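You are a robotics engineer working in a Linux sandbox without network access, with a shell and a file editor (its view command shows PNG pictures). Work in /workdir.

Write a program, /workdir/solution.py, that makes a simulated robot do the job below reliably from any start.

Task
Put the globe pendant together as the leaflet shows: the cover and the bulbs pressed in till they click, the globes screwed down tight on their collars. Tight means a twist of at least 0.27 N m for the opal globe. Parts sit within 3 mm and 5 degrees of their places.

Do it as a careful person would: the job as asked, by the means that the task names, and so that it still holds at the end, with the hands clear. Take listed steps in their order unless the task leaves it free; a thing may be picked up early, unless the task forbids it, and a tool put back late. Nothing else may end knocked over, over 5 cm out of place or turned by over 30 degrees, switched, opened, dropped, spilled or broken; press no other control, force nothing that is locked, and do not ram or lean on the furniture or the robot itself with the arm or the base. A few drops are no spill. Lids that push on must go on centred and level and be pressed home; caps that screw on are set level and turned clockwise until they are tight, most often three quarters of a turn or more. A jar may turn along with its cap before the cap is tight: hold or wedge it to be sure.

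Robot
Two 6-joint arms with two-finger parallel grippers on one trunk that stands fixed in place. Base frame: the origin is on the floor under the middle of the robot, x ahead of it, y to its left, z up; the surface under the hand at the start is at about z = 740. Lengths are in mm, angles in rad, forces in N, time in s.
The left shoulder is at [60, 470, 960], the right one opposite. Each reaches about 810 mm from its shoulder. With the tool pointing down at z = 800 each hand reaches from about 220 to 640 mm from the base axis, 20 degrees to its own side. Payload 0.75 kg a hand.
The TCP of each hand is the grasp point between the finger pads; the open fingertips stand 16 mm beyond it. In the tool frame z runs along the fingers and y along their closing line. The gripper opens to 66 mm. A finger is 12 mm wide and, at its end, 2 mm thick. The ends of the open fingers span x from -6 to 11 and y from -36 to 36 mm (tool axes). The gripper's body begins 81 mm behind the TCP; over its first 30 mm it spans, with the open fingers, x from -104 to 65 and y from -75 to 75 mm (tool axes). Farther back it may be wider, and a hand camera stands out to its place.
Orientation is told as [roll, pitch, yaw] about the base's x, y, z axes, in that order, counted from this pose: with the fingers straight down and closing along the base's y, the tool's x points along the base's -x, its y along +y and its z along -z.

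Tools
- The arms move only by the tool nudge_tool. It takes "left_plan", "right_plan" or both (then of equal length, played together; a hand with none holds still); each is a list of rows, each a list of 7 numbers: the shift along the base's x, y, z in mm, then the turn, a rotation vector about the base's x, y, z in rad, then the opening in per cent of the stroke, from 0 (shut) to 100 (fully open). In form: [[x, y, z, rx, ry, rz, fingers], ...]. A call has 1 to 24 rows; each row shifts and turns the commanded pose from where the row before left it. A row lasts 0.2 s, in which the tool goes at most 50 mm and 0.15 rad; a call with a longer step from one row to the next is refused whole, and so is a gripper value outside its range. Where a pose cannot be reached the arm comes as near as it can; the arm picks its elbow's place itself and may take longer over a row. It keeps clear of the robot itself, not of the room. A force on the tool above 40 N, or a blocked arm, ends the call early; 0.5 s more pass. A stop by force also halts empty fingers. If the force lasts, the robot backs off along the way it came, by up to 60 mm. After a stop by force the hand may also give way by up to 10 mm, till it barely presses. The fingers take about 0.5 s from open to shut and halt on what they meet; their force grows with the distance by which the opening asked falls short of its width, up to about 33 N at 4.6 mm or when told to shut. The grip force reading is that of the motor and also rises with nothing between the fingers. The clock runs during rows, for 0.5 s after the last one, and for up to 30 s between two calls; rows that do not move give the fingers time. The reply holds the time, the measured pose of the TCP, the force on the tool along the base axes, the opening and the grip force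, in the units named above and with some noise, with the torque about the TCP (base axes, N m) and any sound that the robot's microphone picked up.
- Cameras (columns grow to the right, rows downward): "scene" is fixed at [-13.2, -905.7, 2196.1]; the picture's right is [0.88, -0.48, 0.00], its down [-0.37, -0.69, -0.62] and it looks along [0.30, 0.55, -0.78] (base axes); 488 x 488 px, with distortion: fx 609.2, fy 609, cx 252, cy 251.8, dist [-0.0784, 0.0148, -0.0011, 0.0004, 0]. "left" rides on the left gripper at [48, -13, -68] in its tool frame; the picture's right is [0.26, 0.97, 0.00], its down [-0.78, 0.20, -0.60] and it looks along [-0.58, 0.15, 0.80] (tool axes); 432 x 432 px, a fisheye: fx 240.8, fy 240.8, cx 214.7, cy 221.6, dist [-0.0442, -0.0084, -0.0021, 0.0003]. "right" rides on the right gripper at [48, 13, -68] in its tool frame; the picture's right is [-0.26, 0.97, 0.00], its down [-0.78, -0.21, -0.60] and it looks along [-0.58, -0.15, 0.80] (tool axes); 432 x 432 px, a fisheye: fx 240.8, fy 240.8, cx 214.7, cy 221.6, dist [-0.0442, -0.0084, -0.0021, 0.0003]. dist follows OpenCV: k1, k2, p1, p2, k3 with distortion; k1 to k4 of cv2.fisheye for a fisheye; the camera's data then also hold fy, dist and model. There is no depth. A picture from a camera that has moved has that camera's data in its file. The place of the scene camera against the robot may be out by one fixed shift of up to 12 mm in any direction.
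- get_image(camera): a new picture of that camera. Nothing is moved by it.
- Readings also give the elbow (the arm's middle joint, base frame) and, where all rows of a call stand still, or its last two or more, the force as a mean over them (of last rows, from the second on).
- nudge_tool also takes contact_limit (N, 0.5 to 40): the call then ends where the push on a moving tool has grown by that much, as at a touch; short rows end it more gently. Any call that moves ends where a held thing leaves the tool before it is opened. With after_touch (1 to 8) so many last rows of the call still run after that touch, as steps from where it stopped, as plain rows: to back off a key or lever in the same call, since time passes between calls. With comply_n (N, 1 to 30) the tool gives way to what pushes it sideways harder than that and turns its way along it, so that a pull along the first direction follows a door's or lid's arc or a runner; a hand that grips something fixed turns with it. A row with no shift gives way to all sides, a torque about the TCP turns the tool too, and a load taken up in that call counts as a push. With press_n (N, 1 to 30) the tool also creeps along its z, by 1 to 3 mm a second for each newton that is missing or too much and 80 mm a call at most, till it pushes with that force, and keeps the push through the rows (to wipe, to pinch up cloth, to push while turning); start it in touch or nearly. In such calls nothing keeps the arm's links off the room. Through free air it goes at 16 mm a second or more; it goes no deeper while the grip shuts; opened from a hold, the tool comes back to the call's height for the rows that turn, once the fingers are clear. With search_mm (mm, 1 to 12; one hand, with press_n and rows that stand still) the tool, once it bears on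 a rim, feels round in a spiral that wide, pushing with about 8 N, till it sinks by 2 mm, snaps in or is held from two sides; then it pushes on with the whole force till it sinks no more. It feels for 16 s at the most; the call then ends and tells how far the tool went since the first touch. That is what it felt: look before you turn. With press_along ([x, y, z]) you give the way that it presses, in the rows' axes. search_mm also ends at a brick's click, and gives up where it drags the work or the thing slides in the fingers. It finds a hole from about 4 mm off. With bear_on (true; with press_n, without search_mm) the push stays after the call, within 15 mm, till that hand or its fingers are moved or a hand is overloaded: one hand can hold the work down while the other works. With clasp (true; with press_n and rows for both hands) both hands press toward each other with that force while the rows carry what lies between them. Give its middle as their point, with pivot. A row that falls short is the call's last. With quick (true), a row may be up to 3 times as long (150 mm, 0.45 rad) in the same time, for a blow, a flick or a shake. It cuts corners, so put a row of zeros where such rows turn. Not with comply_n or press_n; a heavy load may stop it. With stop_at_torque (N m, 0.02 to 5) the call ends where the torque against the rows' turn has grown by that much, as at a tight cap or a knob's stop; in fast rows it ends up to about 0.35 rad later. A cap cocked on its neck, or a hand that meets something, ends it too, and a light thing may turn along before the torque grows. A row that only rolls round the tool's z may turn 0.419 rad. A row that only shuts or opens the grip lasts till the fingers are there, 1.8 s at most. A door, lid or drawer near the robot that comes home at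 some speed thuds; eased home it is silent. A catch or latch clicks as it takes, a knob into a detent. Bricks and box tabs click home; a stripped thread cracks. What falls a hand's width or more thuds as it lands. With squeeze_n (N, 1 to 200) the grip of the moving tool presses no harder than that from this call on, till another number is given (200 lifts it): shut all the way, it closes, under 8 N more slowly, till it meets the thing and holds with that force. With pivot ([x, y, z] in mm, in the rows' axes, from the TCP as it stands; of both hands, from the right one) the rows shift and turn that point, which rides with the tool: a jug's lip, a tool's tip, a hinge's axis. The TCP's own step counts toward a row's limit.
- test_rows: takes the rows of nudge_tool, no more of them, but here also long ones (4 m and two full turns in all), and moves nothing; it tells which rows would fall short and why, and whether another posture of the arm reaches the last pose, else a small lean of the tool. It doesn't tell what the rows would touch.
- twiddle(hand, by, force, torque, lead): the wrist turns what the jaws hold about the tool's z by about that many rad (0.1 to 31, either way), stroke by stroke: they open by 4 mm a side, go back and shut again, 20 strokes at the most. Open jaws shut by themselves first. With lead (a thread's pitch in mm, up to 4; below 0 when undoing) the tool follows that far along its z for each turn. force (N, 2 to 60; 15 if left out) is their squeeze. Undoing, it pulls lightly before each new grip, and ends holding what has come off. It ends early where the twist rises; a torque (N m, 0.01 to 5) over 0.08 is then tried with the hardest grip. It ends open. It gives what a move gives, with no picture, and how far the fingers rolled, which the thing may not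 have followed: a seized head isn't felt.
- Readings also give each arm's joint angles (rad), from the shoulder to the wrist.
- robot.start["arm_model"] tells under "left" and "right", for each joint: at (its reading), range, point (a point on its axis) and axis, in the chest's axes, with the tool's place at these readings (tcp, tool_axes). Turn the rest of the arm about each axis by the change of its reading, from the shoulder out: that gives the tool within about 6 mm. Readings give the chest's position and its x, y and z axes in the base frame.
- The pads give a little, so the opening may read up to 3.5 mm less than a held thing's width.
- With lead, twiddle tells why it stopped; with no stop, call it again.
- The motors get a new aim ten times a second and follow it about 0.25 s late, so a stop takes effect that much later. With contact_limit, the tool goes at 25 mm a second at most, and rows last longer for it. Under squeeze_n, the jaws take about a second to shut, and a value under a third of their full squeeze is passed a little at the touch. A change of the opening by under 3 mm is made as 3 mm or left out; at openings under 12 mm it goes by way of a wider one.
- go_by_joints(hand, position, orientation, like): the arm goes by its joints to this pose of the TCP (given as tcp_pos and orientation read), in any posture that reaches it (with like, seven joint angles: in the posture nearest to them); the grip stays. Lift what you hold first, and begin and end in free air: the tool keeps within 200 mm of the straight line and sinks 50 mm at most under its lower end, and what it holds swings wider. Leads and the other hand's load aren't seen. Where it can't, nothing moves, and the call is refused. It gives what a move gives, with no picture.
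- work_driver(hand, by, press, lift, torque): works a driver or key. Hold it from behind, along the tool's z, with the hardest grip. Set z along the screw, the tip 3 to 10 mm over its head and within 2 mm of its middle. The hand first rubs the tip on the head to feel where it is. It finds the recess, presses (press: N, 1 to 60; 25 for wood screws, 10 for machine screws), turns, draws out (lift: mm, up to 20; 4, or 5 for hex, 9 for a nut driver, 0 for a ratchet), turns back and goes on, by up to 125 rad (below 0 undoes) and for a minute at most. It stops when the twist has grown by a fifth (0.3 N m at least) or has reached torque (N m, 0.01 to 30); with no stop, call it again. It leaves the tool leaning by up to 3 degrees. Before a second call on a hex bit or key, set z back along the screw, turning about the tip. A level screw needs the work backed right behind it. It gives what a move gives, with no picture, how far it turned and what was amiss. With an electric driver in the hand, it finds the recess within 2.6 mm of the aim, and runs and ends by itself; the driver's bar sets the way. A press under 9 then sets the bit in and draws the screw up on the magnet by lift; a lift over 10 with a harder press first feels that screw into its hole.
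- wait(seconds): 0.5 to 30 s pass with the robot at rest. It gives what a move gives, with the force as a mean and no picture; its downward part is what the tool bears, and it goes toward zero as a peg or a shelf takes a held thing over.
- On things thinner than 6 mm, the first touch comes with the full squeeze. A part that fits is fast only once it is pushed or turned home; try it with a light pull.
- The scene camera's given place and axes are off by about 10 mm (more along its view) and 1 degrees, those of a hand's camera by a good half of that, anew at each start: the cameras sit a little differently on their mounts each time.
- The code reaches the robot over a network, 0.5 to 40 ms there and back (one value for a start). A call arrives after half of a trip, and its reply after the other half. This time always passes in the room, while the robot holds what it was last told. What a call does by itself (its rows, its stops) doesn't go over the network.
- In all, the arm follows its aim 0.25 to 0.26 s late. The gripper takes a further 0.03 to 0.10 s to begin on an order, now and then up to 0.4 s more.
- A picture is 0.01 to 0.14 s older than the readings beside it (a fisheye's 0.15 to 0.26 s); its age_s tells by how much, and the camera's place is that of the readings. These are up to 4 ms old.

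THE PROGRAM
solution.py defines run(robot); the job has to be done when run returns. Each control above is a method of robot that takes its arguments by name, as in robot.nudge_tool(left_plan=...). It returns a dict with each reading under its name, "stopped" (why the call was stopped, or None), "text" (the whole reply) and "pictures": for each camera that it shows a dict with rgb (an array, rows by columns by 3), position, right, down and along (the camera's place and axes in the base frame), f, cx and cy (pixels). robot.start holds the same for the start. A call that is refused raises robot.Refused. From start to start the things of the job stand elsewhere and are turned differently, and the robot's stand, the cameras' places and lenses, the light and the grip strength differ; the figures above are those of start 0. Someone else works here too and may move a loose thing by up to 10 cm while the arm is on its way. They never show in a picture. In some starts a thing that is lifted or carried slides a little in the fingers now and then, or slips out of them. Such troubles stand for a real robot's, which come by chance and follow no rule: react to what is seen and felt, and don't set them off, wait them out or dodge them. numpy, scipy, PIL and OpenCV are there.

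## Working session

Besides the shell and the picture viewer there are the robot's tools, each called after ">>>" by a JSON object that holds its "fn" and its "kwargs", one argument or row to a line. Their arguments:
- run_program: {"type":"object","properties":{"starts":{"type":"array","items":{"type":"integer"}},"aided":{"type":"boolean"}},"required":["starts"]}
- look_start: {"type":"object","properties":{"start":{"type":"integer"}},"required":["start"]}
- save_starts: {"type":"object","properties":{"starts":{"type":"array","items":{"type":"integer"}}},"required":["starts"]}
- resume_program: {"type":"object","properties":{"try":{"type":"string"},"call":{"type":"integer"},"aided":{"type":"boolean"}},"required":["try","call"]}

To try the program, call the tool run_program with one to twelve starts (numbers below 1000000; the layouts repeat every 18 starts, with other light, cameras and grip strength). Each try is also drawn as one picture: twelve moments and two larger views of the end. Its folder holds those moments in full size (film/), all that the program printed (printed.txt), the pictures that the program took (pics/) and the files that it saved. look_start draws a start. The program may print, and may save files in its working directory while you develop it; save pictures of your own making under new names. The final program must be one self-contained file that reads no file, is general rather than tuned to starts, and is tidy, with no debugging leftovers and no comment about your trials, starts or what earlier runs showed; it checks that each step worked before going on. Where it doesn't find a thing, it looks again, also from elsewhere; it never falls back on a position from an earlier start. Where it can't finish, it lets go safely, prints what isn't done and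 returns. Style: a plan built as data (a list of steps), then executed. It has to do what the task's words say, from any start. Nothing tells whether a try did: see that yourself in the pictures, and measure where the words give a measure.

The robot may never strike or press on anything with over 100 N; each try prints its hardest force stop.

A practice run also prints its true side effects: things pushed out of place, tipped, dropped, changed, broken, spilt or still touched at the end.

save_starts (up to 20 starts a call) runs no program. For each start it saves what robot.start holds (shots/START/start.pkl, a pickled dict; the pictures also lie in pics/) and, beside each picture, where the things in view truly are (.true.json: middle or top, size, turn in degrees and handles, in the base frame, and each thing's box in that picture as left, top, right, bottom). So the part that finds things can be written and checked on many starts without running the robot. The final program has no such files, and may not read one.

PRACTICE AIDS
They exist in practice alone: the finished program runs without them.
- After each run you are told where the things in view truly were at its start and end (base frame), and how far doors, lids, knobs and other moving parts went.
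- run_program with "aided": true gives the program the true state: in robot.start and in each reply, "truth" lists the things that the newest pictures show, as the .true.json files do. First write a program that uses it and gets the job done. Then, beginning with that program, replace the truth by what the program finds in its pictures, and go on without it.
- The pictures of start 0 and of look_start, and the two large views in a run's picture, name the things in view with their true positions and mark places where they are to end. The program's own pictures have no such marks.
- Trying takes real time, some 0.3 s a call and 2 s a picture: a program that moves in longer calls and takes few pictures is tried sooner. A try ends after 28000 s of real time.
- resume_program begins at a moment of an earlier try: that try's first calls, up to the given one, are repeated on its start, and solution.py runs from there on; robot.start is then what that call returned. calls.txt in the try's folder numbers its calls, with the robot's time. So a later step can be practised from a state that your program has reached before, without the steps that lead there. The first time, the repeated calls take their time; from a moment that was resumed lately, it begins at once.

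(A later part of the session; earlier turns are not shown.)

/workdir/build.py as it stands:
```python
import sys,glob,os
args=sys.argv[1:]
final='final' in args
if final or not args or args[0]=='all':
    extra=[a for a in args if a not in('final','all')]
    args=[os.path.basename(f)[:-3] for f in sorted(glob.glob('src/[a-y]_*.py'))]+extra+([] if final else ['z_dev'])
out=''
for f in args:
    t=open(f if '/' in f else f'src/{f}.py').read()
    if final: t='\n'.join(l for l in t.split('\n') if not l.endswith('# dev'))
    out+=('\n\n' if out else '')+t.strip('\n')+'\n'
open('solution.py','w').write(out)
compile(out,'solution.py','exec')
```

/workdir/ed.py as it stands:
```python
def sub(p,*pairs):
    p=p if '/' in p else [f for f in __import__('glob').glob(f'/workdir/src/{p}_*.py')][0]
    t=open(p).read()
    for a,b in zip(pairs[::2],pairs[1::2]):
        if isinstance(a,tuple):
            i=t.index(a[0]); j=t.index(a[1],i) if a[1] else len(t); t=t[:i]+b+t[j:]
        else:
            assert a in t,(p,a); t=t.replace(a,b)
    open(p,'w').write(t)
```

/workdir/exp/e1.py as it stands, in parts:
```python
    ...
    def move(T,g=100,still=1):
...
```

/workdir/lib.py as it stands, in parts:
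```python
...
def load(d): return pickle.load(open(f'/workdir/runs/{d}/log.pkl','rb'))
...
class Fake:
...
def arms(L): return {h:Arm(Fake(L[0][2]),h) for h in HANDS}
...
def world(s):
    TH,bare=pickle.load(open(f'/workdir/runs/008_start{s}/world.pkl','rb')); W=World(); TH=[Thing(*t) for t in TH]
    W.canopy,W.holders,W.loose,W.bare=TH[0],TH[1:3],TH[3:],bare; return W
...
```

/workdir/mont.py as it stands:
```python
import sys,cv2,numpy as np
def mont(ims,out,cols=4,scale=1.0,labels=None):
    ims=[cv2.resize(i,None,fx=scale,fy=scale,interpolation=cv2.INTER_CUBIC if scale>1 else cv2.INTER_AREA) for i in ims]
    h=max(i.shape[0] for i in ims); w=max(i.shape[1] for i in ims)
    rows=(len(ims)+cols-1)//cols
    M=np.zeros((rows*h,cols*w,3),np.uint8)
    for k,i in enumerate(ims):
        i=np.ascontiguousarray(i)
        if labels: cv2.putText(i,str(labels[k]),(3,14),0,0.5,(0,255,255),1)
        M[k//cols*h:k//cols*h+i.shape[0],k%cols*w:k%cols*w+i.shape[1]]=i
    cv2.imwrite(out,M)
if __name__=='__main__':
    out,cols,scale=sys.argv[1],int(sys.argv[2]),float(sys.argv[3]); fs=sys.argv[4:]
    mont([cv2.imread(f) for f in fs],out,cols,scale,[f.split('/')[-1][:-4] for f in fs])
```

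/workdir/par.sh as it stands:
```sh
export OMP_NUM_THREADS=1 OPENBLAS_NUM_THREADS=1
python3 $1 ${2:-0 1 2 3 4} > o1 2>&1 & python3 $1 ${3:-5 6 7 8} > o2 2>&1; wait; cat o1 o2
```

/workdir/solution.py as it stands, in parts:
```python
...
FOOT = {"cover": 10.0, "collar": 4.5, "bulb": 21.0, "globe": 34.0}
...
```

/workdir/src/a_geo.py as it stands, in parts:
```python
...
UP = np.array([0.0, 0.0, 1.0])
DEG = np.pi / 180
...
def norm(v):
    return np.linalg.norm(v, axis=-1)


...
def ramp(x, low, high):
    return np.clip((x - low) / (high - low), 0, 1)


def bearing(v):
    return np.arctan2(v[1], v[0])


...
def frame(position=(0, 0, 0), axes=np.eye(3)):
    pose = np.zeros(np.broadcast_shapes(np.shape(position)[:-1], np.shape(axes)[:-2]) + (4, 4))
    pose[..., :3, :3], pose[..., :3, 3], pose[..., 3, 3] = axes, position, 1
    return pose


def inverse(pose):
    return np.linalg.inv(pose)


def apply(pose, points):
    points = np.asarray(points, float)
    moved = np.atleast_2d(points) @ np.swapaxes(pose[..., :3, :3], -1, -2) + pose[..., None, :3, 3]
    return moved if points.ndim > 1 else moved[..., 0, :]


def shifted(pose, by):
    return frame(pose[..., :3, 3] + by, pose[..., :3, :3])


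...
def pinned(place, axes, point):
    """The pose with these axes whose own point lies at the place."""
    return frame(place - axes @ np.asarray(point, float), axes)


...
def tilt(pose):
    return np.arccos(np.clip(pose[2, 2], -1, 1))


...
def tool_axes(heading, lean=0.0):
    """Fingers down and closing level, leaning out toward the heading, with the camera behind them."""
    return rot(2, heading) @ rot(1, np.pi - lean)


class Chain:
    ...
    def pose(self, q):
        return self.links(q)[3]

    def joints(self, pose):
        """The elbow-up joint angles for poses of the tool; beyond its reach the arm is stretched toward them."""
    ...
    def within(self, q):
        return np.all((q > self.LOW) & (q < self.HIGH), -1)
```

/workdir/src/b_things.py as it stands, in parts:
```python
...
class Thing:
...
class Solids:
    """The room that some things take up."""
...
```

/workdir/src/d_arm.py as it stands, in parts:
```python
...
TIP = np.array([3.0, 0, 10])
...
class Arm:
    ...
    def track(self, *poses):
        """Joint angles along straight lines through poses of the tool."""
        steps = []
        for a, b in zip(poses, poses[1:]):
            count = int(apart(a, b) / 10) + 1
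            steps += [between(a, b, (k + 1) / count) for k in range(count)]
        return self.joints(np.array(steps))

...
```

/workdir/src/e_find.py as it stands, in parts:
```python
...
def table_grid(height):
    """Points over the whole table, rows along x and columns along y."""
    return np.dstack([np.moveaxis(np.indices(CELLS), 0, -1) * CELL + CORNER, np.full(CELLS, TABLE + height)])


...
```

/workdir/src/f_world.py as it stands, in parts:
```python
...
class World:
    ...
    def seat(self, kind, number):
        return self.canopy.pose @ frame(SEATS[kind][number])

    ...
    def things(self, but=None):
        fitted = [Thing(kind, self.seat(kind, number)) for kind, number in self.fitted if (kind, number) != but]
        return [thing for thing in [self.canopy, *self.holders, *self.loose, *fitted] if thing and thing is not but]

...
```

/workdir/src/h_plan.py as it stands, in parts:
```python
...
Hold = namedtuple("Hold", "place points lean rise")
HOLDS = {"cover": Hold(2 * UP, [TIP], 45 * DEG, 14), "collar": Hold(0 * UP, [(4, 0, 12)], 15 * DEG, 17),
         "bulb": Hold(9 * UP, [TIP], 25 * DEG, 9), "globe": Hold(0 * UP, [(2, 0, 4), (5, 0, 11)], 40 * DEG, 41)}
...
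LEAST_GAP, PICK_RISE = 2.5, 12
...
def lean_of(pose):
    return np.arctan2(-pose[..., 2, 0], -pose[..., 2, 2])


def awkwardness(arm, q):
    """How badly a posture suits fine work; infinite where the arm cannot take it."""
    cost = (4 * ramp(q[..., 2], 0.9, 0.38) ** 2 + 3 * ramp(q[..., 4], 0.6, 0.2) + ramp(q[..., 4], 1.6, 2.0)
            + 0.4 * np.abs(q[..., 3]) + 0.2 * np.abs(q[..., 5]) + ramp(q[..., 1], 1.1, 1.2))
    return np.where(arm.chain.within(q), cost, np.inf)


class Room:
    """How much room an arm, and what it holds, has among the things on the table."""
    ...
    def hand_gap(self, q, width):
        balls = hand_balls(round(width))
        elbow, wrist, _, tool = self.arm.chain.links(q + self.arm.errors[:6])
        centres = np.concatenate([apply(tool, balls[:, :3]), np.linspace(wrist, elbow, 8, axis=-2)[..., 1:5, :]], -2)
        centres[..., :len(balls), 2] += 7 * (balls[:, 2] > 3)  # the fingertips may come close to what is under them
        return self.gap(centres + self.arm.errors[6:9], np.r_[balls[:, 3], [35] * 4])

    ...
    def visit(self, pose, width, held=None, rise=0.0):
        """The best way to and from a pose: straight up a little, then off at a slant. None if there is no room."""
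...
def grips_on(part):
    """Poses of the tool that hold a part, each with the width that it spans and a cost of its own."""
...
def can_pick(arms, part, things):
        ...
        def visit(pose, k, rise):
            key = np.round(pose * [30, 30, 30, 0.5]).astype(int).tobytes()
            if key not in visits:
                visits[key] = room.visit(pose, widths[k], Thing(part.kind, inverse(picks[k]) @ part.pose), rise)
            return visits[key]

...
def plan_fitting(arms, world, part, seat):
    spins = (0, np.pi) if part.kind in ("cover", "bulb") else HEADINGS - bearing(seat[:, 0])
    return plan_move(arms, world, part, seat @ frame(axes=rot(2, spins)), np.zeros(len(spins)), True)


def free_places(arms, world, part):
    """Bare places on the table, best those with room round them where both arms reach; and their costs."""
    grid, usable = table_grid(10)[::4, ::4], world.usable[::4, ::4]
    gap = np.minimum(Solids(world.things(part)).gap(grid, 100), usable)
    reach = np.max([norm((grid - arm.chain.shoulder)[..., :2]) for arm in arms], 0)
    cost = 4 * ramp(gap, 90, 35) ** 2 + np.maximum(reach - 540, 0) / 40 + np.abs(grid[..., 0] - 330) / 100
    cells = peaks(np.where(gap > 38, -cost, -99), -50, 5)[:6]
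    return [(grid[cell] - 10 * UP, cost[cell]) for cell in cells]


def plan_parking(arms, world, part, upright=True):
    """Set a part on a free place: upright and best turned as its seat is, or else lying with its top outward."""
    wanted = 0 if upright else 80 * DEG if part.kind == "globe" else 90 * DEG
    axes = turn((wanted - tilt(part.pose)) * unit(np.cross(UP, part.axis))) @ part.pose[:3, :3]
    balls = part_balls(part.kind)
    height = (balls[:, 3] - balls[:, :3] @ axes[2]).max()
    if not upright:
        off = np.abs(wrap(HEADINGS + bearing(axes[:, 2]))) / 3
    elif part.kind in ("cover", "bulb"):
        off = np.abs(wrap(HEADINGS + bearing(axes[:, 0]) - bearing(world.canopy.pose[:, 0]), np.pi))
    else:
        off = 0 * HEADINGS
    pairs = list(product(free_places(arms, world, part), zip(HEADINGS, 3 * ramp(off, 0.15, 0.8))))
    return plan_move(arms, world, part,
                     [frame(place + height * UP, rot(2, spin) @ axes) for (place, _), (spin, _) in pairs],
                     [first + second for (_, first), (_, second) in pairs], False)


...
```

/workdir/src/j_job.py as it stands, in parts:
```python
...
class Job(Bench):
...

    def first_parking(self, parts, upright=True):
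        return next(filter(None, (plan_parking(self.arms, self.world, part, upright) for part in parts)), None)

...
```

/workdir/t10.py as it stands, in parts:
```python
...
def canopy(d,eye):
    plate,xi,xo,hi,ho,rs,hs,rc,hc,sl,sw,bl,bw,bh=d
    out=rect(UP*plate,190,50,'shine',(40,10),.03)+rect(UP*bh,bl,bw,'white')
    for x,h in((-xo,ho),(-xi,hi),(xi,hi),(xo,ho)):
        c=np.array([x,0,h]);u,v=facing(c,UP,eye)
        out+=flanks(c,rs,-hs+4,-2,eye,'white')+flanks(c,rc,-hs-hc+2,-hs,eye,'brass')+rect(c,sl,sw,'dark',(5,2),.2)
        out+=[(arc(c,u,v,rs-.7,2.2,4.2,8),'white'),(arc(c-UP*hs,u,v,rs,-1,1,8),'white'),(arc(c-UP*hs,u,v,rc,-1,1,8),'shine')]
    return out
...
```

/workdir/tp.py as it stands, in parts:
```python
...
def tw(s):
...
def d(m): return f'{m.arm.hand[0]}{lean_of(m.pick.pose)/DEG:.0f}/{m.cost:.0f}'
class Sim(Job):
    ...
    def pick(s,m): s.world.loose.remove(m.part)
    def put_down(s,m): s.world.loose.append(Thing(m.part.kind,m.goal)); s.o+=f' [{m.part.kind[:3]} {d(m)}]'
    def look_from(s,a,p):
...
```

```bash
cd /workdir && cat > t2.py <<'E'
from tp import *
for s in (7,2,6):
  J=Sim(Fake(st)); W=J.world=tw(s); W.loose=[]; seat=W.seat('cover',0); print(s,seat[:3,3])
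  for a in J.arms:
    R=Room(a,W.things()); o=''
    for le in range(35,66,5):
        T=pinned(apply(seat,2*UP),tool_axes(bearing(seat[:,0])-np.pi/2,le*DEG),TIP); q=a.joints(T)
        v=R.visit(T,46,Thing('cover',inverse(T)@seat),14); o+=f' {le}: q2 {q[2]:.2f} q4 {q[4]:.2f} g{R.hand_gap(a.joints(np.array([T,shifted(T,26*UP)])),53)} {v and round(v.cost,1)}|'
    print(o)
J=Sim(Fake(st)); W=J.world=tw(1); W.canopy.pose=shifted(W.canopy.pose,[-40,0,0])
for p in W.loose:
    if p.kind=='globe': print(p.place,can_pick(J.arms,p,[W.canopy,*W.holders]),(m:=plan_parking(J.arms,W,p)) and d(m))
E
python3 t2.py
```

```text
7 [514. -39. 766.]
 35: q2 0.26 q4 1.21 g[ 0.6 -4.5] None| 40: q2 0.32 q4 1.14 g[ 3.5 -1.3] None| 45: q2 0.51 q4 1.04 g[6.6 2. ] None| 50: q2 0.60 q4 1.00 g[7.5 5. ] None| 55: q2 0.66 q4 0.98 g[7.5 7.2] None| 60: q2 0.70 q4 0.98 g[7.5 9.5] None| 65: q2 0.71 q4 1.00 g[ 4.  12.1] None|
 35: q2 1.10 q4 0.79 g[-2.1 -4.1] None| 40: q2 1.16 q4 0.75 g[ 3.5 -1.3] None| 45: q2 1.21 q4 0.73 g[6.6 2. ] None| 50: q2 1.25 q4 0.74 g[7.5 5. ] 3.4| 55: q2 1.28 q4 0.76 g[7.5 7.2] 3.5| 60: q2 1.31 q4 0.81 g[7.5 9.5] 3.6| 65: q2 1.32 q4 0.87 g[ 4.  12.1] 3.6|
2 [562.  60. 766.]
 35: q2 1.10 q4 0.62 g[-2.1 -4.1] None| 40: q2 1.18 q4 0.53 g[ 3.5 -1.3] None| 45: q2 1.26 q4 0.47 g[6.6 2. ] None| 50: q2 1.31 q4 0.46 g[7.5 5. ] 4.5| 55: q2 1.36 q4 0.49 g[7.5 7.2] 4.4| 60: q2 1.39 q4 0.55 g[7.5 9.5] 4.1| 65: q2 1.42 q4 0.63 g[ 4.  12.1] 3.8|
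 35: q2 0.26 q4 1.31 g[12.6 21.9] None| 40: q2 0.26 q4 1.28 g[13.4 23.7] None| 45: q2 0.26 q4 1.26 g[13.7 23.3] None| 50: q2 0.26 q4 1.25 g[11.  19.9] None| 55: q2 0.26 q4 1.24 g[ 8.7 17.4] None| 60: q2 0.26 q4 1.24 g[ 7.9 15.6] None| 65: q2 0.26 q4 1.24 g[ 8.6 14.4] None|
6 [600. -45. 766.]
 35: q2 0.26 q4 1.11 g[12.1 25.6] None| 40: q2 0.26 q4 1.05 g[10.7 18.1] None| 45: q2 0.26 q4 1.00 g[ 7.3 12.3] None| 50: q2 0.26 q4 0.96 g[ 3.5 10.6] None| 55: q2 0.26 q4 0.92 g[-0.1 11.5] None| 60: q2 0.26 q4 0.89 g[-1.  11.8] None| 65: q2 0.26 q4 0.87 g[-0.8 13.1] None|
 35: q2 0.27 q4 1.13 g[-2.1 -4.1] None| 40: q2 0.55 q4 0.97 g[ 3.5 -1.3] None| 45: q2 0.67 q4 0.89 g[6.6 2. ] None| 50: q2 0.76 q4 0.84 g[7.5 5. ] 4.4| 55: q2 0.82 q4 0.82 g[7.5 7.2] 4.3| 60: q2 0.86 q4 0.83 g[7.5 9.5] 4.4| 65: q2 0.88 q4 0.85 g[ 4.  12.1] None|
[687. 351. 774.] True l20/1
[555. 452. 774.] True l10/1
[343.3  87.6 769. ] True l-10/2
[671.  35. 774.] False None
```

```bash
cd /workdir && cat > t2.py <<'E'
from tp import *
for pull in (40,48,56,64,72,80,100):
  J=Sim(Fake(st)); W=J.world=tw(1); W.canopy.pose=shifted(W.canopy.pose,[-pull,0,0]); p=[p for p in W.loose if p.kind=='globe'][3]; W.loose=[p]
  m=plan_parking(J.arms,W,p); print(pull,m and (d(m),m.pick.cost,m.arm.joints(m.pick.pose).round(2).tolist(),m.pick.pose[2,1],apply(inverse(m.pick.pose),p.place)))
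E
python3 t2.py
```

```text
40 None
48 None
56 None
64 None
72 None
80 None
100 None
```

```bash
cd /workdir && cat > t2.py <<'E'
from tp import *
for pull in (40,48,60,70,80):
  J=Sim(Fake(st)); W=J.world=tw(1); W.canopy.pose=shifted(W.canopy.pose,[-pull,0,0]); p=[p for p in W.loose if p.kind=='globe'][3]; W.loose=[p]
  a=J.arms[0]; G=np.array([g[0] for g in grips_on(p)]); q=a.joints(G); ok=a.chain.within(q); R=Room(a,W.things(p))
  g=R.hand_gap(q[ok],66); print(pull,W.canopy.place,ok.sum())
  for k in np.argsort(-g)[:2]:
    T=G[ok][k]; print('  ',g[k],q[ok][k].round(2).tolist(),lean_of(T)/DEG,bearing(T[:,2])/DEG,R.hand_gap(a.joints(np.array([shifted(T,h*UP) for h in (12,24,50,90)])),66),R.visit(T,60,Thing('globe',inverse(T)@p.pose),12) is not None)
E
python3 t2.py
```

```text
Traceback (most recent call last):
  File "/workdir/t2.py", line 5, in <module>
    g=R.hand_gap(q[ok],66); print(pull,W.canopy.place,ok.sum())
  File "/workdir/src/h_plan.py", line 43, in hand_gap
    return self.gap(centres + self.arm.errors[6:9], np.r_[balls[:, 3], [35] * 4])
           ~~~~~~~~^^^^^^^^^^^^^^^^^^^^^^^^^^^^^^^^^^^^^^^^^^^^^^^^^^^^^^^^^^^^^^
  File "/workdir/src/h_plan.py", line 36, in gap
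    return (np.minimum(self.solids.gap(centres), centres[..., 2] - TABLE) - radii).min(-1)
                       ~~~~~~~~~~~~~~~^^^^^^^^^
  File "/workdir/src/b_things.py", line 68, in gap
    middle = (flat.min(0) + flat.max(0)) / 2
              ~~~~~~~~^^^
ValueError: zero-size array to reduction operation minimum which has no identity
```

```bash
cd /workdir && cat > t2.py <<'E'
from tp import *
print(st['arm_model']['left']['range'])
J=Sim(Fake(st)); W=J.world=tw(1); p=[p for p in W.loose if p.kind=='globe'][3]; W.loose=[p]; a=J.arms[0]; C=W.canopy.pose
for le in (45,50,55,60,65,70):
  for hd in (-30,-40,-50):
    T=pinned(p.place,tool_axes(hd*DEG,le*DEG),(5,0,11)); q=a.joints(T); g=[]
    for pull in (40,50,60,80):
        W.canopy.pose=shifted(C,[-pull,0,0]); g.append(Room(a,W.things(p)).hand_gap(a.joints(np.array([T,shifted(T,24*UP)])),66).min())
    print(le,hd,q.round(3).tolist(),np.array(g))
E
python3 t2.py
```

```text
[[-3.05433, 3.05433], [-1.81514, 1.22173], [0.0, 0.0], [0.03491, 3.10669], [-3.05433, 3.05433], [-1.8326, 2.19911], [-3.05433, 3.05433]]
45 -30 [-0.641, 1.399, 0.259, 0.128, 0.706, -0.181] [14.  20.4 27.7 32. ]
45 -40 [-0.6, 1.399, 0.259, -0.108, 0.704, 0.152] [12.4 21.3 30.5 32. ]
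45 -50 [-0.559, 1.398, 0.259, -0.326, 0.751, 0.468] [ 4.8 14.8 24.7 32. ]
50 -30 [-0.644, 1.262, 0.582, 0.219, 0.438, -0.276] [ 6.2 12.2 19.2 32. ]
50 -40 [-0.597, 1.26, 0.586, -0.185, 0.432, 0.233] [ 8.1 17.1 26.4 32. ]
50 -50 [-0.552, 1.316, 0.472, -0.473, 0.558, 0.62] [ 6.5 16.5 26.5 32. ]
55 -30 [-0.646, 1.216, 0.728, 0.399, 0.261, -0.458] [ 1.7  6.8 13.2 28.3]
55 -40 [-0.595, 1.214, 0.732, -0.343, 0.252, 0.392] [ 4.  13.  22.5 29.6]
55 -50 [-0.546, 1.255, 0.647, -0.736, 0.402, 0.887] [ 4.1 14.  23.9 29.6]
60 -30 [-0.649, 1.197, 0.824, 0.953, 0.133, -1.011] [ 0.   3.8  8.8 19.5]
60 -40 [-0.594, 1.195, 0.827, -0.884, 0.117, 0.933] [ 0.5  9.  15.4 20.9]
60 -50 [-0.54, 1.231, 0.751, -1.137, 0.317, 1.288] [ 2.4 12.2 20.9 20.9]
65 -30 [-0.65, 1.195, 0.888, 2.134, 0.136, -2.192] [-3.7 -0.8 -0.8  1.3]
65 -40 [-0.592, 1.193, 0.892, -2.235, 0.122, 2.284] [-11.4  -4.7  -1.6   6.4]
65 -50 [-0.535, 1.227, 0.819, -1.623, 0.305, 1.772] [-0.5  8.5 12.3 12.3]
70 -30 [-0.652, 1.206, 0.929, 2.62, 0.244, -2.677] [-12.3 -13.8 -17.2 -16.8]
70 -40 [-0.591, 1.205, 0.932, -2.698, 0.237, 2.746] [-24.2 -19.1 -18.5  -8.9]
70 -50 [-0.531, 1.238, 0.86, -2.014, 0.356, 2.161] [-8.4 -0.   3.7  3.7]
```

```bash
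cd /workdir && python3 - <<'E'
from ed import sub
sub('a','1.205','1.217')
sub('b','''    inspected: bool = False
''','''    inspected: bool = False
    parkings: int = 0
''')
sub('h','''"bulb": Hold(9 * UP, [TIP], 25 * DEG, 9), "globe": Hold(0 * UP, [(2, 0, 4), (5, 0, 11)], 40 * DEG, 41)}''',
'''"bulb": Hold(9 * UP, [TIP], 30 * DEG, 9),
         "globe": Hold(0 * UP, [(2, 0, 4), (4, 0, 10), (7, 0, 12.5)], 40 * DEG, 41)}''',
('    if not grips or not len(goals):','        def visit(pose, k'),'''    for arm in arms if grips and len(goals) else ():
        picks, widths, costs = (np.array(column) for column in zip(*grips))
        ease = costs + awkwardness(arm, arm.joints(picks))
        kept = np.argsort(ease)[:min(np.isfinite(ease).sum(), 150000 // len(goals))]
        picks, widths, costs, ease = picks[kept], widths[kept], costs[kept], ease[kept]
        puts = np.array(goals) @ inverse(part.pose) @ picks[:, None]
        extra = np.array(surcharges) + np.where(np.abs(puts[..., 2, 1]) < 0.33, 6 * np.abs(puts[..., 2, 1]), np.inf)
        off_lean = np.abs(lean_of(puts) - HOLDS[part.kind].lean)
        extra += np.where(lean_of(puts) > -0.2, 3 * off_lean, np.inf) if fitting else off_lean
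        room, visits = Room(arm, world.things(part)), {}

''','least = (costs + awkwardness(arm, arm.joints(picks)))[:, None] + extra','least = ease[:, None] + extra')
sub('i','''        part.pose[2, 3] = move.goal[2, 3]
''','''        part.pose[2, 3], part.parkings = move.goal[2, 3], move.part.parkings + 1
''')
sub('j','self.to_pull, self.turned = list(self.arms),','self.to_pull, self.turned = 2 * self.arms,',
'0.9 * len(self.to_pull) * way','0.9 * (2 - len(self.to_pull) % 2) * way','len(self.to_pull) == 1 or not all(move and move.pick.cost < 8 for move in moves)','len(self.to_pull) % 2 or not all(move and move.pick.cost < 9 for move in moves)',
('''        for part in sorted(parts, key=lambda part: not part.inspected):''','''    def fetch'''),'''        parts.sort(key=lambda part: not part.inspected)
        near = [other for place in [*(part.place for part in parts), seat[:3, 3]]
                for other in sorted(world.loose, key=lambda other: norm(other.place - place))
                if 0 < norm(other.place - place) < 130 and not other.parkings]
        return (self.first_parking([part for part in parts if part.parkings < 3 or tilt(part.pose) > 0.2])
                or self.first_parking([part for part in parts if tilt(part.pose) > 0.5], upright=False)
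                or self.first_parking(near)), False

''')
E
sh par.sh tp.py "1 7 24 42 60" "18 36 23 41 28 33 26 44"
```

```text
1: [cov l10/2] PULL PULL [glo l55/15] | r50/5 | r15/1 l15/1 r15/1 l40/4 | r25/1 l25/1 r30/1 r45/3 | r20/1(0:280) l25/2(0:280) l-10/2(40:136) l25/1(40:136) t6
7: [col l40/6] | [cov r25/3] [cov l5/3] [cov l-0/3] [cov l-0/3] [cov l-0/3] [cov l-0/3] [cov l-0/3] [cov l-0/3] [cov l-0/3] [cov l-0/3] [cov l-0/3] [cov l-0/3] [cov l-0/3] [cov l-0/3] [cov l-0/3] [cov l-0/3] FAIL no cover could be brought to its place t2
24: | [cov r-0/2] r50/6 | r15/1 l25/1 r25/1 l40/3 | r30/1 l45/5 r30/1 r-0/7 | r40/2(20:160) l35/1(45:112) [glo l20/1] r35/1(45:120) l-50/13(50:72) t4
42: | [cov r-0/2] r50/6 | r15/1 l25/1 r25/1 l40/3 | r30/1 l45/5 r-40/4 r45/3 | r40/2(20:160) l35/1(45:112) [glo l20/1] r35/1(45:120) l-50/9(50:72) t4
60: | [cov r-0/2] r50/6 | r15/1 l25/1 r25/1 l40/3 | r30/1 l45/5 r30/1 [bul r-30/6] l45/3 | r40/2(20:160) l35/1(45:112) [glo l20/1] r35/1(45:120) l-50/8(50:72) t4
18: PULL PULL | [cov r45/7] l50/5 | r15/0 l15/1 r15/0 l35/2 | r25/1 l-25/4 r30/1 r45/3 | r35/1(0:280) l-10/3(0:280) l-20/1(40:152) l25/1(30:152) t5
36: PULL PULL | [cov r45/7] l50/5 | r15/0 l15/1 r15/0 l35/2 | r25/1 l-10/4 r30/1 r45/3 | r35/1(0:280) l-40/2(0:280) l10/4(40:152) l25/1(30:152) t5
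23: [col l-0/1] [bul l15/3] PULL PULL | r50/7 | r10/0 r40/5 r10/0 [glo l10/1] l15/1 | r5/1 l20/1 r25/1 r30/1 | r-20/3(0:280) l25/2(0:280) l45/2(0:280) l35/1(40:136) t10
41: [col l-0/1] [bul l15/3] PULL PULL | r50/7 | r10/0 r40/5 r10/0 [glo l10/1] l15/1 | r5/1 l20/1 r25/1 r30/1 | r15/1(0:280) l25/2(0:280) l45/2(0:280) r-0/6(40:136) t9
28: [col r5/1] [glo l-0/2] [glo l-35/5] PULL PULL | [cov r15/5] r50/5 | r10/1 l30/2 r35/2 l15/1 | r20/1 r40/2 r30/1 r-40/3 | r20/1(0:280) l25/2(0:280) r25/1(0:280) l35/1(40:136) t10
33: | [cov r-0/1] r50/6 | r25/2 l35/2 r20/1 r35/2 | r30/1 r45/3 r25/1 r35/1 | r40/2(20:160) l-25/1(45:80) [glo l40/2] r35/1(40:136) l55/4(40:72) t4
26: | l50/6 | r15/0 l5/1 [bul r15/0] r25/1 [bul r5/2] r50/4 | r-10/4 l25/1 r25/1 l20/1 | l50/3(0:280) l25/2(0:280) l30/4(45:120) l20/1(20:160) t17
44: | l50/6 | r15/0 l5/1 [bul r15/0] r25/1 [bul r5/2] r50/4 | r-10/4 l25/1 r25/1 l20/1 | l50/3(0:280) l25/2(0:280) l30/4(45:120) l20/1(20:160) t17
```

```bash
cd /workdir && python3 - <<'E'
from ed import sub
sub('h',('def free_places','    wanted = 0 if upright'),'''def free_places(arms, world, part, seat):
    """Bare places on the table and their costs: best those with room round them from which the seat is reached."""
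    grid, usable = table_grid(0)[::4, ::4].reshape(-1, 3), world.usable[::4, ::4].ravel()
    gap = np.minimum(Solids(world.things(part)).gap(grid + 10 * UP, 100), usable)
    reach = np.max([norm((grid - arm.chain.shoulder)[:, :2]) for arm in arms], 0)
    cost = 4 * ramp(gap, 90, 35) ** 2 + np.maximum(reach - 540, 0) / 40 + np.abs(grid[:, 0] - 330) / 100
    cost[gap < 38], places, handy = np.inf, [], []
    while np.isfinite(cost.min()) and len(places) < (6 if seat is None else 16) and len(handy) < 3:
        place = grid[cost.argmin()]
        places.append((place, cost.min()))
        cost[norm(grid - place) < 45] = np.inf
        if seat is not None:
            later, moved = copy(world), Thing(part.kind, frame(place + FOOT[part.kind] * UP, seat[:3, :3]))
            later.loose = [other for other in world.loose if other is not part]
            if onward := plan_fitting(arms, later, moved, seat):
                handy.append((place, places[-1][1] + onward.cost))
    return handy or places[:6]


def plan_parking(arms, world, part, upright=True, seat=None):
    """Set a part on a free place: upright and best turned as its seat is, or else lying with its top outward."""
''','product(free_places(arms, world, part),','product(free_places(arms, world, part, seat),')
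sub('j','''    def first_parking(self, parts, upright=True):
        return next(filter(None, (plan_parking(self.arms, self.world, part, upright) for part in parts)), None)''','''    def first_parking(self, parts, **manner):
        return next(filter(None, (plan_parking(self.arms, self.world, part, **manner) for part in parts)), None)''',
'part.parkings < 3 or tilt(part.pose) > 0.2])','part.parkings < 3 or tilt(part.pose) > 0.2], seat=seat)')
sub('./tp.py','Thing(m.part.kind,m.goal))','Thing(m.part.kind,m.goal,parkings=m.part.parkings+1))')
E
sh par.sh tp.py "7 2 3 4 8" "9 10 11 12 14 16 17" | cut -c1-330; python3 build.py all
```

```text
7: [col l40/6] | [cov r25/3] [cov l5/3] [cov l-0/3] [glo l15/1] [bul r-0/3] r50/5 | r15/0 l15/1 r15/1 l20/1 | r25/1 l25/1 r30/1 r30/1 | r20/1(0:280) l40/2(0:280) l45/2(20:168) l35/1(45:128) t7
2: | l50/8 | r15/0 l15/1 l30/2 l15/1 | r30/1 l25/1 r35/1 [bul r-0/2] l20/1 | r30/1(25:152) l30/1(20:160) l40/1(45:96) l35/1(40:136) t4
3: | l50/5 | l15/1 r25/1 l10/0 l20/1 | l15/1 r30/1 [bul r30/2] l30/1 r50/4 | l25/2(0:280) l40/1(35:112) l20/1(0:280) l35/1(30:104) t4
4: | [cov r-0/8] r50/6 | r15/1 l15/1 r20/1 [glo l15/1] l35/2 | r30/1 r50/4 r30/1 r40/2 | r30/1(25:152) l30/1(40:144) [glo l15/2] r35/1(40:128) l40/1(45:80) t7
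8: | l50/6 | r15/0 l5/1 [bul r15/0] r25/1 [bul r5/2] r50/4 | r25/1 l25/1 r30/1 [bul r-0/1] l-25/7 | l50/3(0:280) l25/2(0:280) l30/4(45:120) l20/1(20:160) t19
9: [glo l10/1] PULL PULL | [cov l35/11] l50/5 | r15/1 l35/3 l15/1 l10/0 | r30/1 [bul r5/4] l20/1 r30/1 r60/6 | l35/1(30:148) l20/2(0:280) l40/1(30:160) l25/1(0:280) t6
10: [col r5/1] [glo l-35/6] [glo l10/3] PULL PULL | [cov r15/10] r50/5 | r10/1 l30/2 r35/2 l15/1 | r20/1 r40/2 r30/1 r-35/6 | r15/1(0:280) l25/2(0:280) r25/1(0:280) l35/1(40:136) t8
11: | l50/5 | r30/1 l15/1 l30/2 l15/0 | r30/1 l25/1 r45/3 [bul r-0/2] l30/1 | r35/1(40:96) l20/1(0:280) l40/1(45:104) l30/1(5:176) t5
12: | [cov r-5/7] l50/5 | r15/3 l20/1 l45/3 [glo l10/1] l30/2 | r25/1 l40/3 r30/1 r50/3 | r15/1(0:280) l35/1(40:112) r35/1(40:120) l40/1(45:96) t7
14: | r50/7 | r15/0 l35/2 r15/1 r35/2 | r30/1 l35/2 r30/1 r35/2 | r20/1(20:160) l40/1(45:80) [glo l15/2] r35/1(45:136) l55/4(45:68) t5
16: [col l15/1] PULL PULL | [cov r45/12] l50/7 | r5/1 l15/1 r10/0 l10/0 | r20/1 r50/5 r15/1 r35/1 | l50/3(0:280) l20/1(0:280) l35/1(5:184) l30/2(0:280) t6
17: | r50/5 | r15/1 l10/0 r15/1 l25/1 | r25/1 r45/2 r30/1 r30/1 | [glo l15/2] r20/1(0:280) l25/2(0:280) l50/3(0:280) l40/1(45:120) t6
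```

```bash
cd /workdir && python3 - <<'E'
from ed import sub
sub('h','''def free_places(''','''def in_the_way(arms, world, part, seat):
    """The loose parts that keep the hand from taking this one straight to the seat."""
    cleared = copy(world)
    cleared.loose = []
    if move := plan_fitting(arms, cleared, part, seat):
        for other, visit in product(world.loose, (move.put, move.pick)):
            path = move.arm.track(visit.pose, *visit.way_out)
            if other is not part and Room(move.arm, [other]).hand_gap(path, visit.opening).min() < 2 * LEAST_GAP:
                yield other


def free_places(''')
sub('j',('''        return (self.first_parking([part for part in parts if part.parkings < 3''','''                or self.first_parking([part for part in parts if tilt'''),
'''        return (self.first_parking([part for part in parts if not part.parkings or tilt(part.pose) > 0.2], seat=seat)
                or self.first_parking(other for part in parts for other in in_the_way(self.arms, world, part, seat)
                                      if other.parkings < 3)
                or self.first_parking([part for part in parts if 0 < part.parkings < 4], seat=seat)
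''')
E
sh par.sh tp.py "7 8" "5 12" | cut -c1-330; python3 build.py all; git add -A src exp *.py >/dev/null; git commit -qm a
```

```text
7: [col l40/6] | [cov r25/3] [bul l30/3] r50/5 | r15/0 l15/1 r15/1 l20/1 | r25/1 l25/1 r30/1 r30/1 | r20/1(0:280) l40/2(0:280) l45/2(20:168) l35/1(45:128) t6
8: | l50/6 | r15/0 l5/1 [bul r15/0] r25/1 [bul r5/2] r50/4 | r25/1 l25/1 r30/1 [bul r-0/1] l-25/7 | l50/3(0:280) l25/2(0:280) l30/4(45:120) l20/1(20:160) t22
5: [col l-0/1] [bul l15/3] PULL PULL | r50/7 | r10/0 r40/5 r10/0 [glo l10/1] l15/1 | r5/1 l20/1 r25/1 r30/1 | r-20/2(0:280) l25/2(0:280) l45/2(0:280) l35/1(40:136) t12
12: | [cov r-5/7] l50/5 | r15/3 l20/1 l45/3 [glo l10/1] l30/2 | r25/1 l40/3 r30/1 r50/3 | r15/1(0:280) l35/1(40:112) r35/1(40:120) l40/1(45:96) t8bash: git: command not found
bash: git: command not found
```

>>> {"fn": "run_program", "kwargs": {
  "starts": [2,3,13],
  "aided": true
}}

```text
start 2: the program ran to its end; ended at 880 s after 544 calls; force stops 0; side effects: none; picture: runs/010_start2/film.png
truly, at the start (base frame, mm): pendant canopy middle [562.0, 60.0, 803.0], turned -103.0 degrees; brass collar middle [377.0, -81.0, 744.0], turned 108.0 degrees; brass collar middle [343.0, 192.0, 744.0], turned -68.0 degrees; brass collar middle [331.0, 117.0, 744.0], turned -58.0 degrees; brass collar middle [348.0, 314.0, 744.0], turned -101.0 degrees; terminal cover middle [254.0, -151.0, 750.0], turned 40.0 degrees; capsule bulb middle [409.0, -389.0, 761.0], turned 45.0 degrees; opal globe middle [408.0, 93.0, 772.0], turned -38.0 degrees; capsule bulb middle [570.0, -330.0, 761.0], turned -33.0 degrees; opal globe middle [580.0, 427.0, 786.0], turned -123.0 degrees; capsule bulb middle [413.0, -14.0, 761.0], turned 19.0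 degrees; opal globe middle [492.0, 329.0, 772.0], turned -105.0 degrees; capsule bulb middle [419.0, -193.0, 761.0], turned 98.0 degrees; opal globe middle [482.0, 483.0, 772.0], turned 21.0 degrees; bulb holder middle [490.0, -270.0, 750.0], turned -90.0 degrees
truly, at the end (base frame, mm): pendant canopy middle [562.0, 60.0, 803.0], turned -103.0 degrees; brass collar middle [377.0, -81.0, 744.0], turned 108.0 degrees; terminal cover middle [254.0, -151.0, 750.0], turned 40.0 degrees; capsule bulb middle [409.0, -389.0, 761.0], turned 45.0 degrees; capsule bulb middle [570.0, -330.0, 761.0], turned -33.0 degrees; opal globe middle [580.0, 427.0, 786.0], turned -123.0 degrees; capsule bulb middle [413.0, -14.0, 761.0], turned 19.0 degrees; opal globe middle [492.0, 329.0, 772.0], turned -105.0 degrees; capsule bulb middle [419.0, -193.0, 761.0], turned 98.0 degrees; opal globe middle [482.0, 483.0, 772.0], turned 21.0 degrees; bulb holder middle [490.0, -270.0, 750.0], turned -90.0 degrees; globe holder middle [588.0, 411.0, 752.0], turned -65.0 degrees
While trying to press the cover on: the fingers did not take the cover.
While trying to press the cover on: the fingers did not take the cover.
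While trying to press the cover on: the fingers did not take the cover.
While trying to press the cover on: the fingers did not take the cover.
While trying to press the cover on: the fingers did not take the cover.
While trying to press the cover on: the fingers did not take the cover.
While trying to press the cover on: the fingers did not take the cover.
Not done: press the cover on; set collar 1 on; set collar 2 on; set collar 3 on; set collar 4 on; press bulb 1 in; press bulb 2 in; press bulb 3 in; press bulb 4 in; set globe 1 on; screw globe 1 tight; set globe 2 on; screw globe 2 tight; set globe 3 on; screw globe 3 tight; set globe 4 on; screw globe 4 tight.
real 951 s, cpu 102 s, 544 calls, 154 pics (203 s)

start 3: the program ran to its end; ended at 856 s after 525 calls; force stops 0; side effects: none; picture: runs/010_start3/film.png
truly, at the start (base frame, mm): pendant canopy middle [549.0, 115.0, 803.0], turned 88.0 degrees; brass collar middle [449.0, 250.0, 744.0], turned -177.0 degrees; brass collar middle [282.0, 46.0, 744.0], turned 130.0 degrees; brass collar middle [386.0, 112.0, 744.0], turned 154.0 degrees; brass collar middle [434.0, 26.0, 744.0], turned 30.0 degrees; terminal cover middle [341.0, -82.0, 750.0], turned 64.0 degrees; capsule bulb middle [628.0, -104.0, 761.0], turned -35.0 degrees; opal globe middle [417.0, 423.0, 786.0], turned 38.0 degrees; capsule bulb middle [430.0, -303.0, 761.0], turned -117.0 degrees; opal globe middle [488.0, 538.0, 772.0], turned 91.0 degrees; capsule bulb middle [365.0, 45.0, 761.0], turned 36.0 degrees; opal globe middle [340.0, 239.0, 772.0], turned 63.0 degrees; capsule bulb middle [468.0, -345.0, 761.0], turned 88.0 degrees; opal globe middle [616.0, 522.0, 772.0], turned -24.0 degrees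; bulb holder middle [384.0, -241.0, 750.0], turned -81.0 degrees; globe holder middle [495.0, 410.0, 752.0], turned -90.0 degrees
truly, at the end (base frame, mm): pendant canopy middle [549.0, 115.0, 803.0], turned 88.0 degrees; brass collar middle [449.0, 250.0, 744.0], turned -177.0 degrees; brass collar middle [282.0, 46.0, 744.0], turned 130.0 degrees; brass collar middle [386.0, 112.0, 744.0], turned 154.0 degrees; brass collar middle [434.0, 26.0, 744.0], turned 30.0 degrees; terminal cover middle [341.0, -82.0, 750.0], turned 64.0 degrees; capsule bulb middle [628.0, -104.0, 761.0], turned -35.0 degrees; opal globe middle [417.0, 423.0, 786.0], turned 38.0 degrees; capsule bulb middle [430.0, -303.0, 761.0], turned -117.0 degrees; opal globe middle [488.0, 538.0, 772.0], turned 91.0 degrees; capsule bulb middle [365.0, 45.0, 761.0], turned 36.0 degrees; opal globe middle [340.0, 239.0, 772.0], turned 63.0 degrees; capsule bulb middle [468.0, -345.0, 761.0], turned 88.0 degrees; opal globe middle [616.0, 522.0, 772.0], turned -24.0 degrees; globe holder middle [495.0, 410.0, 752.0], turned -90.0 degrees; bulb holder middle [384.0, -241.0, 750.0], turned -81.0 degrees
While trying to press the cover on: things round a cover have moved.
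While trying to press the cover on: things round a cover have moved.
While trying to press the cover on: things round a cover have moved.
While trying to press the cover on: things round a cover have moved.
While trying to press the cover on: things round a cover have moved.
While trying to press the cover on: things round a cover have moved.
While trying to press the cover on: things round a cover have moved.
Not done: press the cover on; set collar 1 on; set collar 2 on; set collar 3 on; set collar 4 on; press bulb 1 in; press bulb 2 in; press bulb 3 in; press bulb 4 in; set globe 1 on; screw globe 1 tight; set globe 2 on; screw globe 2 tight; set globe 3 on; screw globe 3 tight; set globe 4 on; screw globe 4 tight.
real 896 s, cpu 105 s, 525 calls, 154 pics (186 s)

start 13: the program ran to its end; ended at 939 s after 610 calls; force stops 0; side effects: none; picture: runs/010_start13/film.png
truly, at the start (base frame, mm): pendant canopy middle [528.0, 39.0, 803.0], turned -90.0 degrees; brass collar middle [400.0, -66.0, 744.0], turned -157.0 degrees; brass collar middle [628.0, 57.0, 744.0], turned 13.0 degrees; brass collar middle [343.0, 280.0, 744.0], turned 170.0 degrees; brass collar middle [299.0, -179.0, 744.0], turned -54.0 degrees; terminal cover middle [254.0, -85.0, 750.0], turned -134.0 degrees; capsule bulb middle [620.0, -131.0, 761.0], turned -117.0 degrees; opal globe middle [620.0, 452.0, 772.0], turned -43.0 degrees; capsule bulb middle [544.0, -276.0, 761.0], turned 15.0 degrees; opal globe middle [365.0, 430.0, 772.0], turned 156.0 degrees; capsule bulb middle [380.0, -332.0, 761.0], turned -27.0 degrees; opal globe middle [354.0, 282.0, 781.0], turned -166.0 degrees; opal globe middle [618.0, 326.0, 772.0], turned -175.0 degrees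; globe holder middle [495.0, 360.0, 752.0], turned -90.0 degrees; bulb holder middle [490.0, -270.0, 750.0], turned -90.0 degrees
truly, at the end (base frame, mm): pendant canopy middle [479.0, 37.0, 803.0], turned -89.0 degrees; brass collar middle [327.0, -4.0, 744.0], turned -148.0 degrees; brass collar middle [628.0, 57.0, 744.0], turned 13.0 degrees; brass collar middle [343.0, 280.0, 744.0], turned 170.0 degrees; brass collar middle [299.0, -179.0, 744.0], turned -54.0 degrees; terminal cover middle [254.0, -85.0, 750.0], turned -134.0 degrees; capsule bulb middle [620.0, -131.0, 761.0], turned -117.0 degrees; opal globe middle [620.0, 452.0, 772.0], turned -43.0 degrees; capsule bulb middle [544.0, -276.0, 761.0], turned 15.0 degrees; opal globe middle [365.0, 430.0, 772.0], turned 156.0 degrees; capsule bulb middle [380.0, -332.0, 761.0], turned -27.0 degrees; opal globe middle [354.0, 282.0, 781.0], turned -166.0 degrees; capsule bulb middle [480.0, -398.0, 761.0], turned 113.0 degrees; opal globe middle [618.0, 326.0, 772.0], turned -175.0 degrees; globe holder middle [495.0, 360.0, 752.0], turned -90.0 degrees; bulb holder middle [490.0, -270.0, 750.0], turned -90.0 degrees
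While trying to press the cover on: the fingers did not take the cover.
While trying to press the cover on: the fingers did not take the cover.
While trying to press the cover on: the fingers did not take the cover.
While trying to press the cover on: the fingers did not take the cover.
While trying to press the cover on: things round a cover have moved.
While trying to press the cover on: the fingers did not take the cover.
While trying to press the cover on: the fingers did not take the cover.
Not done: press the cover on; set collar 1 on; set collar 2 on; set collar 3 on; set collar 4 on; press bulb 1 in; press bulb 2 in; press bulb 3 in; press bulb 4 in; set globe 1 on; screw globe 1 tight; set globe 2 on; screw globe 2 tight; set globe 3 on; screw globe 3 tight; set globe 4 on; screw globe 4 tight.
real 990 s, cpu 105 s, 610 calls, 163 pics (206 s)
```

```bash
cd /workdir && grep -v "^    " runs/010_start13/notes.txt | head -48 | cut -c1-170; grep -v "^    " runs/010_start3/notes.txt | sed -n 5,10p;  grep -v "^    " runs/010_start2/notes.txt | sed -n 5,11p; grep -h "^    cover" runs/010_start{2,3,13}/notes.txt | sed -n '1p;8p;15p'
```

```text
1 STEP find the parts
64 bundle 38 1.13
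64 bundle 38 1.11
64 bundle 69 1.50
64 bundle 69 1.52
64 SURVEY 
64 STEP bring the parts within reach
64 stranded [('collar', array([628.9,  62.5, 744.5]), None)]
64 PICK right collar [402.1 -63.1 744.5] cost 0.26 lean 15->15 open 58.00
67 spot collar [-0.3  0.8 -0.3] 0.75 1.00 1.00
72 spot collar [-0.1  0.2 -0.3] 0.75 1.00 1.00
81 gripped 40.30 [-0.2 -0.  -0.4] TRUE [-1.7 -5.   1.1] y-157 t0
85 held [-0.  -0.1  0.2] [ 0.1 -0.3 -0.1] 0.58 0.82 50 50 w 40.30
88 held [-0.1 -0.   0.2] [ 0.  -0.2 -0. ] 0.71 1.00 61 61 w 40.30
91    lower [-0.5 -2.8 -3.3] [-2.2 -3.8  2.5]
92    lower [ 0.7 -1.1 -1.1] [-1.7 -2.2  5.4]
93    lower [ 1.3  0.3 -1.3] [-4.8 -7.   3.1]
98 spot collar [-0.3 -0.1 -0.2] 0.75 1.00 1.00
98 PARKED collar [328.4  -0.4 744.3] TRUE [-1.4 -3.6 -0.3] y-148 t0
98 stranded [('collar', array([628.9,  62.5, 744.5]), None)]
102 canopy [-0.5  0.4 -1.4] [ 0.1  0.1 -0. ] 0.52 0.52
109    pull [-22.9  -0.3   1.1] [ 15.1 -10.   -5.9] 9.70 TRUE [-3.7 -4.8 63. ] y-89 t0
110    pull [-15.4  -0.1   0.9] [15.1 -9.8 -5.4] 9.70 TRUE [-10.7  -4.8  63. ] y-87 t0
111    pull [-9.3  0.2  1. ] [14.6 -7.9 -4.5] 9.70 TRUE [-14.7  -4.8  63. ] y-86 t0
112    pull [-2.3  0.9  1. ] [ 8.8  1.  -2.7] 9.70 TRUE [-20.7  -4.8  63. ] y-85 t0
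113    pull [3.3 1.8 0.9] [13.5 -7.7 -4.1] 9.70 TRUE [-25.7  -5.8  63. ] y-84 t0
119 canopy [-3.5 -0.5 -0.4] [-0.4  0.4 -2.8] 0.60 0.39
119 PULLED [502.8  42.1 740. ] 96.51 TRUE [ 0.2 -4.1 63. ] y-84 t0
119 stranded []
123 canopy [ 0.7  0.7 -0.3] [0.1 0.2 0.7] 0.60 0.37
130    pull [-21.7   1.3   0.6] [13.7 10.5 -2.1] 9.40 TRUE [-5.5 -6.8 63. ] y-85 t0
131    pull [-15.9   2.    0.5] [13.9  8.4 -2.2] 9.40 TRUE [-9.5 -7.8 63. ] y-86 t0
132    pull [-10.5   2.1   0.6] [14.7  9.1 -1.5] 9.70 TRUE [-13.5  -7.8  63. ] y-87 t0
133    pull [-4.1  1.6  0.8] [14.6  6.7 -1.5] 9.70 TRUE [-19.5  -6.8  63. ] y-88 t0
134    pull [2.5 0.  0.8] [12.9  7.4 -2.8] 9.70 TRUE [-24.5  -5.8  63. ] y-89 t0
140 canopy [-1.4 -0.4 -0.2] [0.  0.  2.1] 0.63 0.41
140 PULLED [479.8  42.3 740. ] 91.08 TRUE [-0.8 -5.3 63. ] y-89 t0
140 stranded []
140 STEP press the cover on
140 PICK right cover [257.  -82.9 750. ] cost 5.29 lean 50->50 open 62.00
143 spot cover [-0.9  1.3 -0.9] 0.39 0.85 0.59
148 spot cover [-0.4 -0.2 -0.8] 0.59 1.00 0.83
151 gripped 0.00 [ -1.1  -2.9 -55.8] TRUE [-1.7 -3.2  1.7] y-134 t0
152 SETBACK the fingers did not take the cover
217 SURVEY 
217 STEP press the cover on
217 PICK right cover [256.5 -83.1 750. ] cost 5.23 lean 50->50 open 62.00
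220 spot cover [-0.7  1.6 -1.3] 0.59 0.92 0.85
64 bundle 70 1.24
64 SURVEY 
64 STEP bring the parts within reach
64 stranded []
64 STEP press the cover on
64 PICK left cover [343.3 -76.9 750. ] cost 5.67 lean 50->50 open 62.00
64 bundle 73 1.47
64 SURVEY 
64 STEP bring the parts within reach
64 stranded []
64 STEP press the cover on
64 PICK left cover [ 254.5 -153.6  750. ] cost 7.65 lean 50->50 open 62.00
68 spot cover [ 0.2 -0.1 -1.7] 0.60 0.83 0.90
    cover [ 254.5 -153.6  750. ] t0 s0.91 
    cover [343.3 -76.9 750. ] t0 s0.92 
    cover [257.  -82.9 750. ] t0 s0.92 
```

```bash
cd /workdir && cat > t2.py <<'E'
from lib import *
L=load('010_start13')
for i in range(141,152):
    n,kw,r,_=L[i]
    if n=='nudge_tool': print(i,np.sum(kw['right_plan'],0)[:3],r['right_tcp_pos'],r['right_force'],r['right_joint angles'],[l for l in r['text'].split('\n') if not l.startswith(('left','right','chest','clock'))])
print({k:v for k,v in L[0][2].items() if k not in('pictures','truth','text','arm_model') and not k.startswith(('left','right'))})
E
python3 t2.py | cut -c1-330; grep -v "^    " runs/010_start3/notes.txt | sed -n 11,14p
```

```text
143 [0. 0. 0.] [254.9, -84.9, 856.6] [0.9, 1.2, -0.9] [1.407, 0.744, 0.0, 1.391, -0.703, 1.616, 2.34] []
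144 [  2.1   4.7 -70.5] [256.9, -82.1, 826.2] [-1.6, -8.2, 9.5] [1.407, 0.812, 0.0, 1.379, -0.716, 1.571, 2.358] []
145 [ -0.2  -3.4 -34.9] [257.1, -82.0, 826.1] [-0.7, -5.9, 9.3] [1.407, 0.812, 0.0, 1.379, -0.716, 1.571, 2.358] []
148 [ -1.   -1.2 -58.7] [260.4, -82.3, 823.7] [1.9, -6.1, 3.5] [1.398, 0.817, 0.0, 1.379, -0.714, 1.564, 2.374] []
149 [ -7.8  -3.7 -58.2] [260.4, -82.3, 823.5] [1.6, -6.7, 4.4] [1.398, 0.817, 0.0, 1.377, -0.714, 1.564, 2.374] []
150 [0. 0. 0.] [256.4, -81.4, 821.5] [-0.1, -3.0, 1.7] [1.407, 0.82, 0.0, 1.377, -0.71, 1.562, 2.388] []
151 [0. 0. 0.] [261.3, -82.5, 821.5] [1.5, -4.5, 3.1] [1.395, 0.82, 0.0, 1.375, -0.712, 1.559, 2.388] []
{'stopped': None, 'clock': 0.0, 'chest position': [0.0, -0.0, 960.0], 'chest axes': [[1.0, 0.0, 0.0], [0.0, 1.0, 0.0], [0.0, 0.0, 1.0]]}
68 spot cover [ 0.6 -0.9 -1. ] 0.61 1.00 0.87
75 spot cover [ 0.5 -0.4 -0.5] 0.26 1.00 0.37
75 SETBACK things round a cover have moved
139 SURVEY 
```

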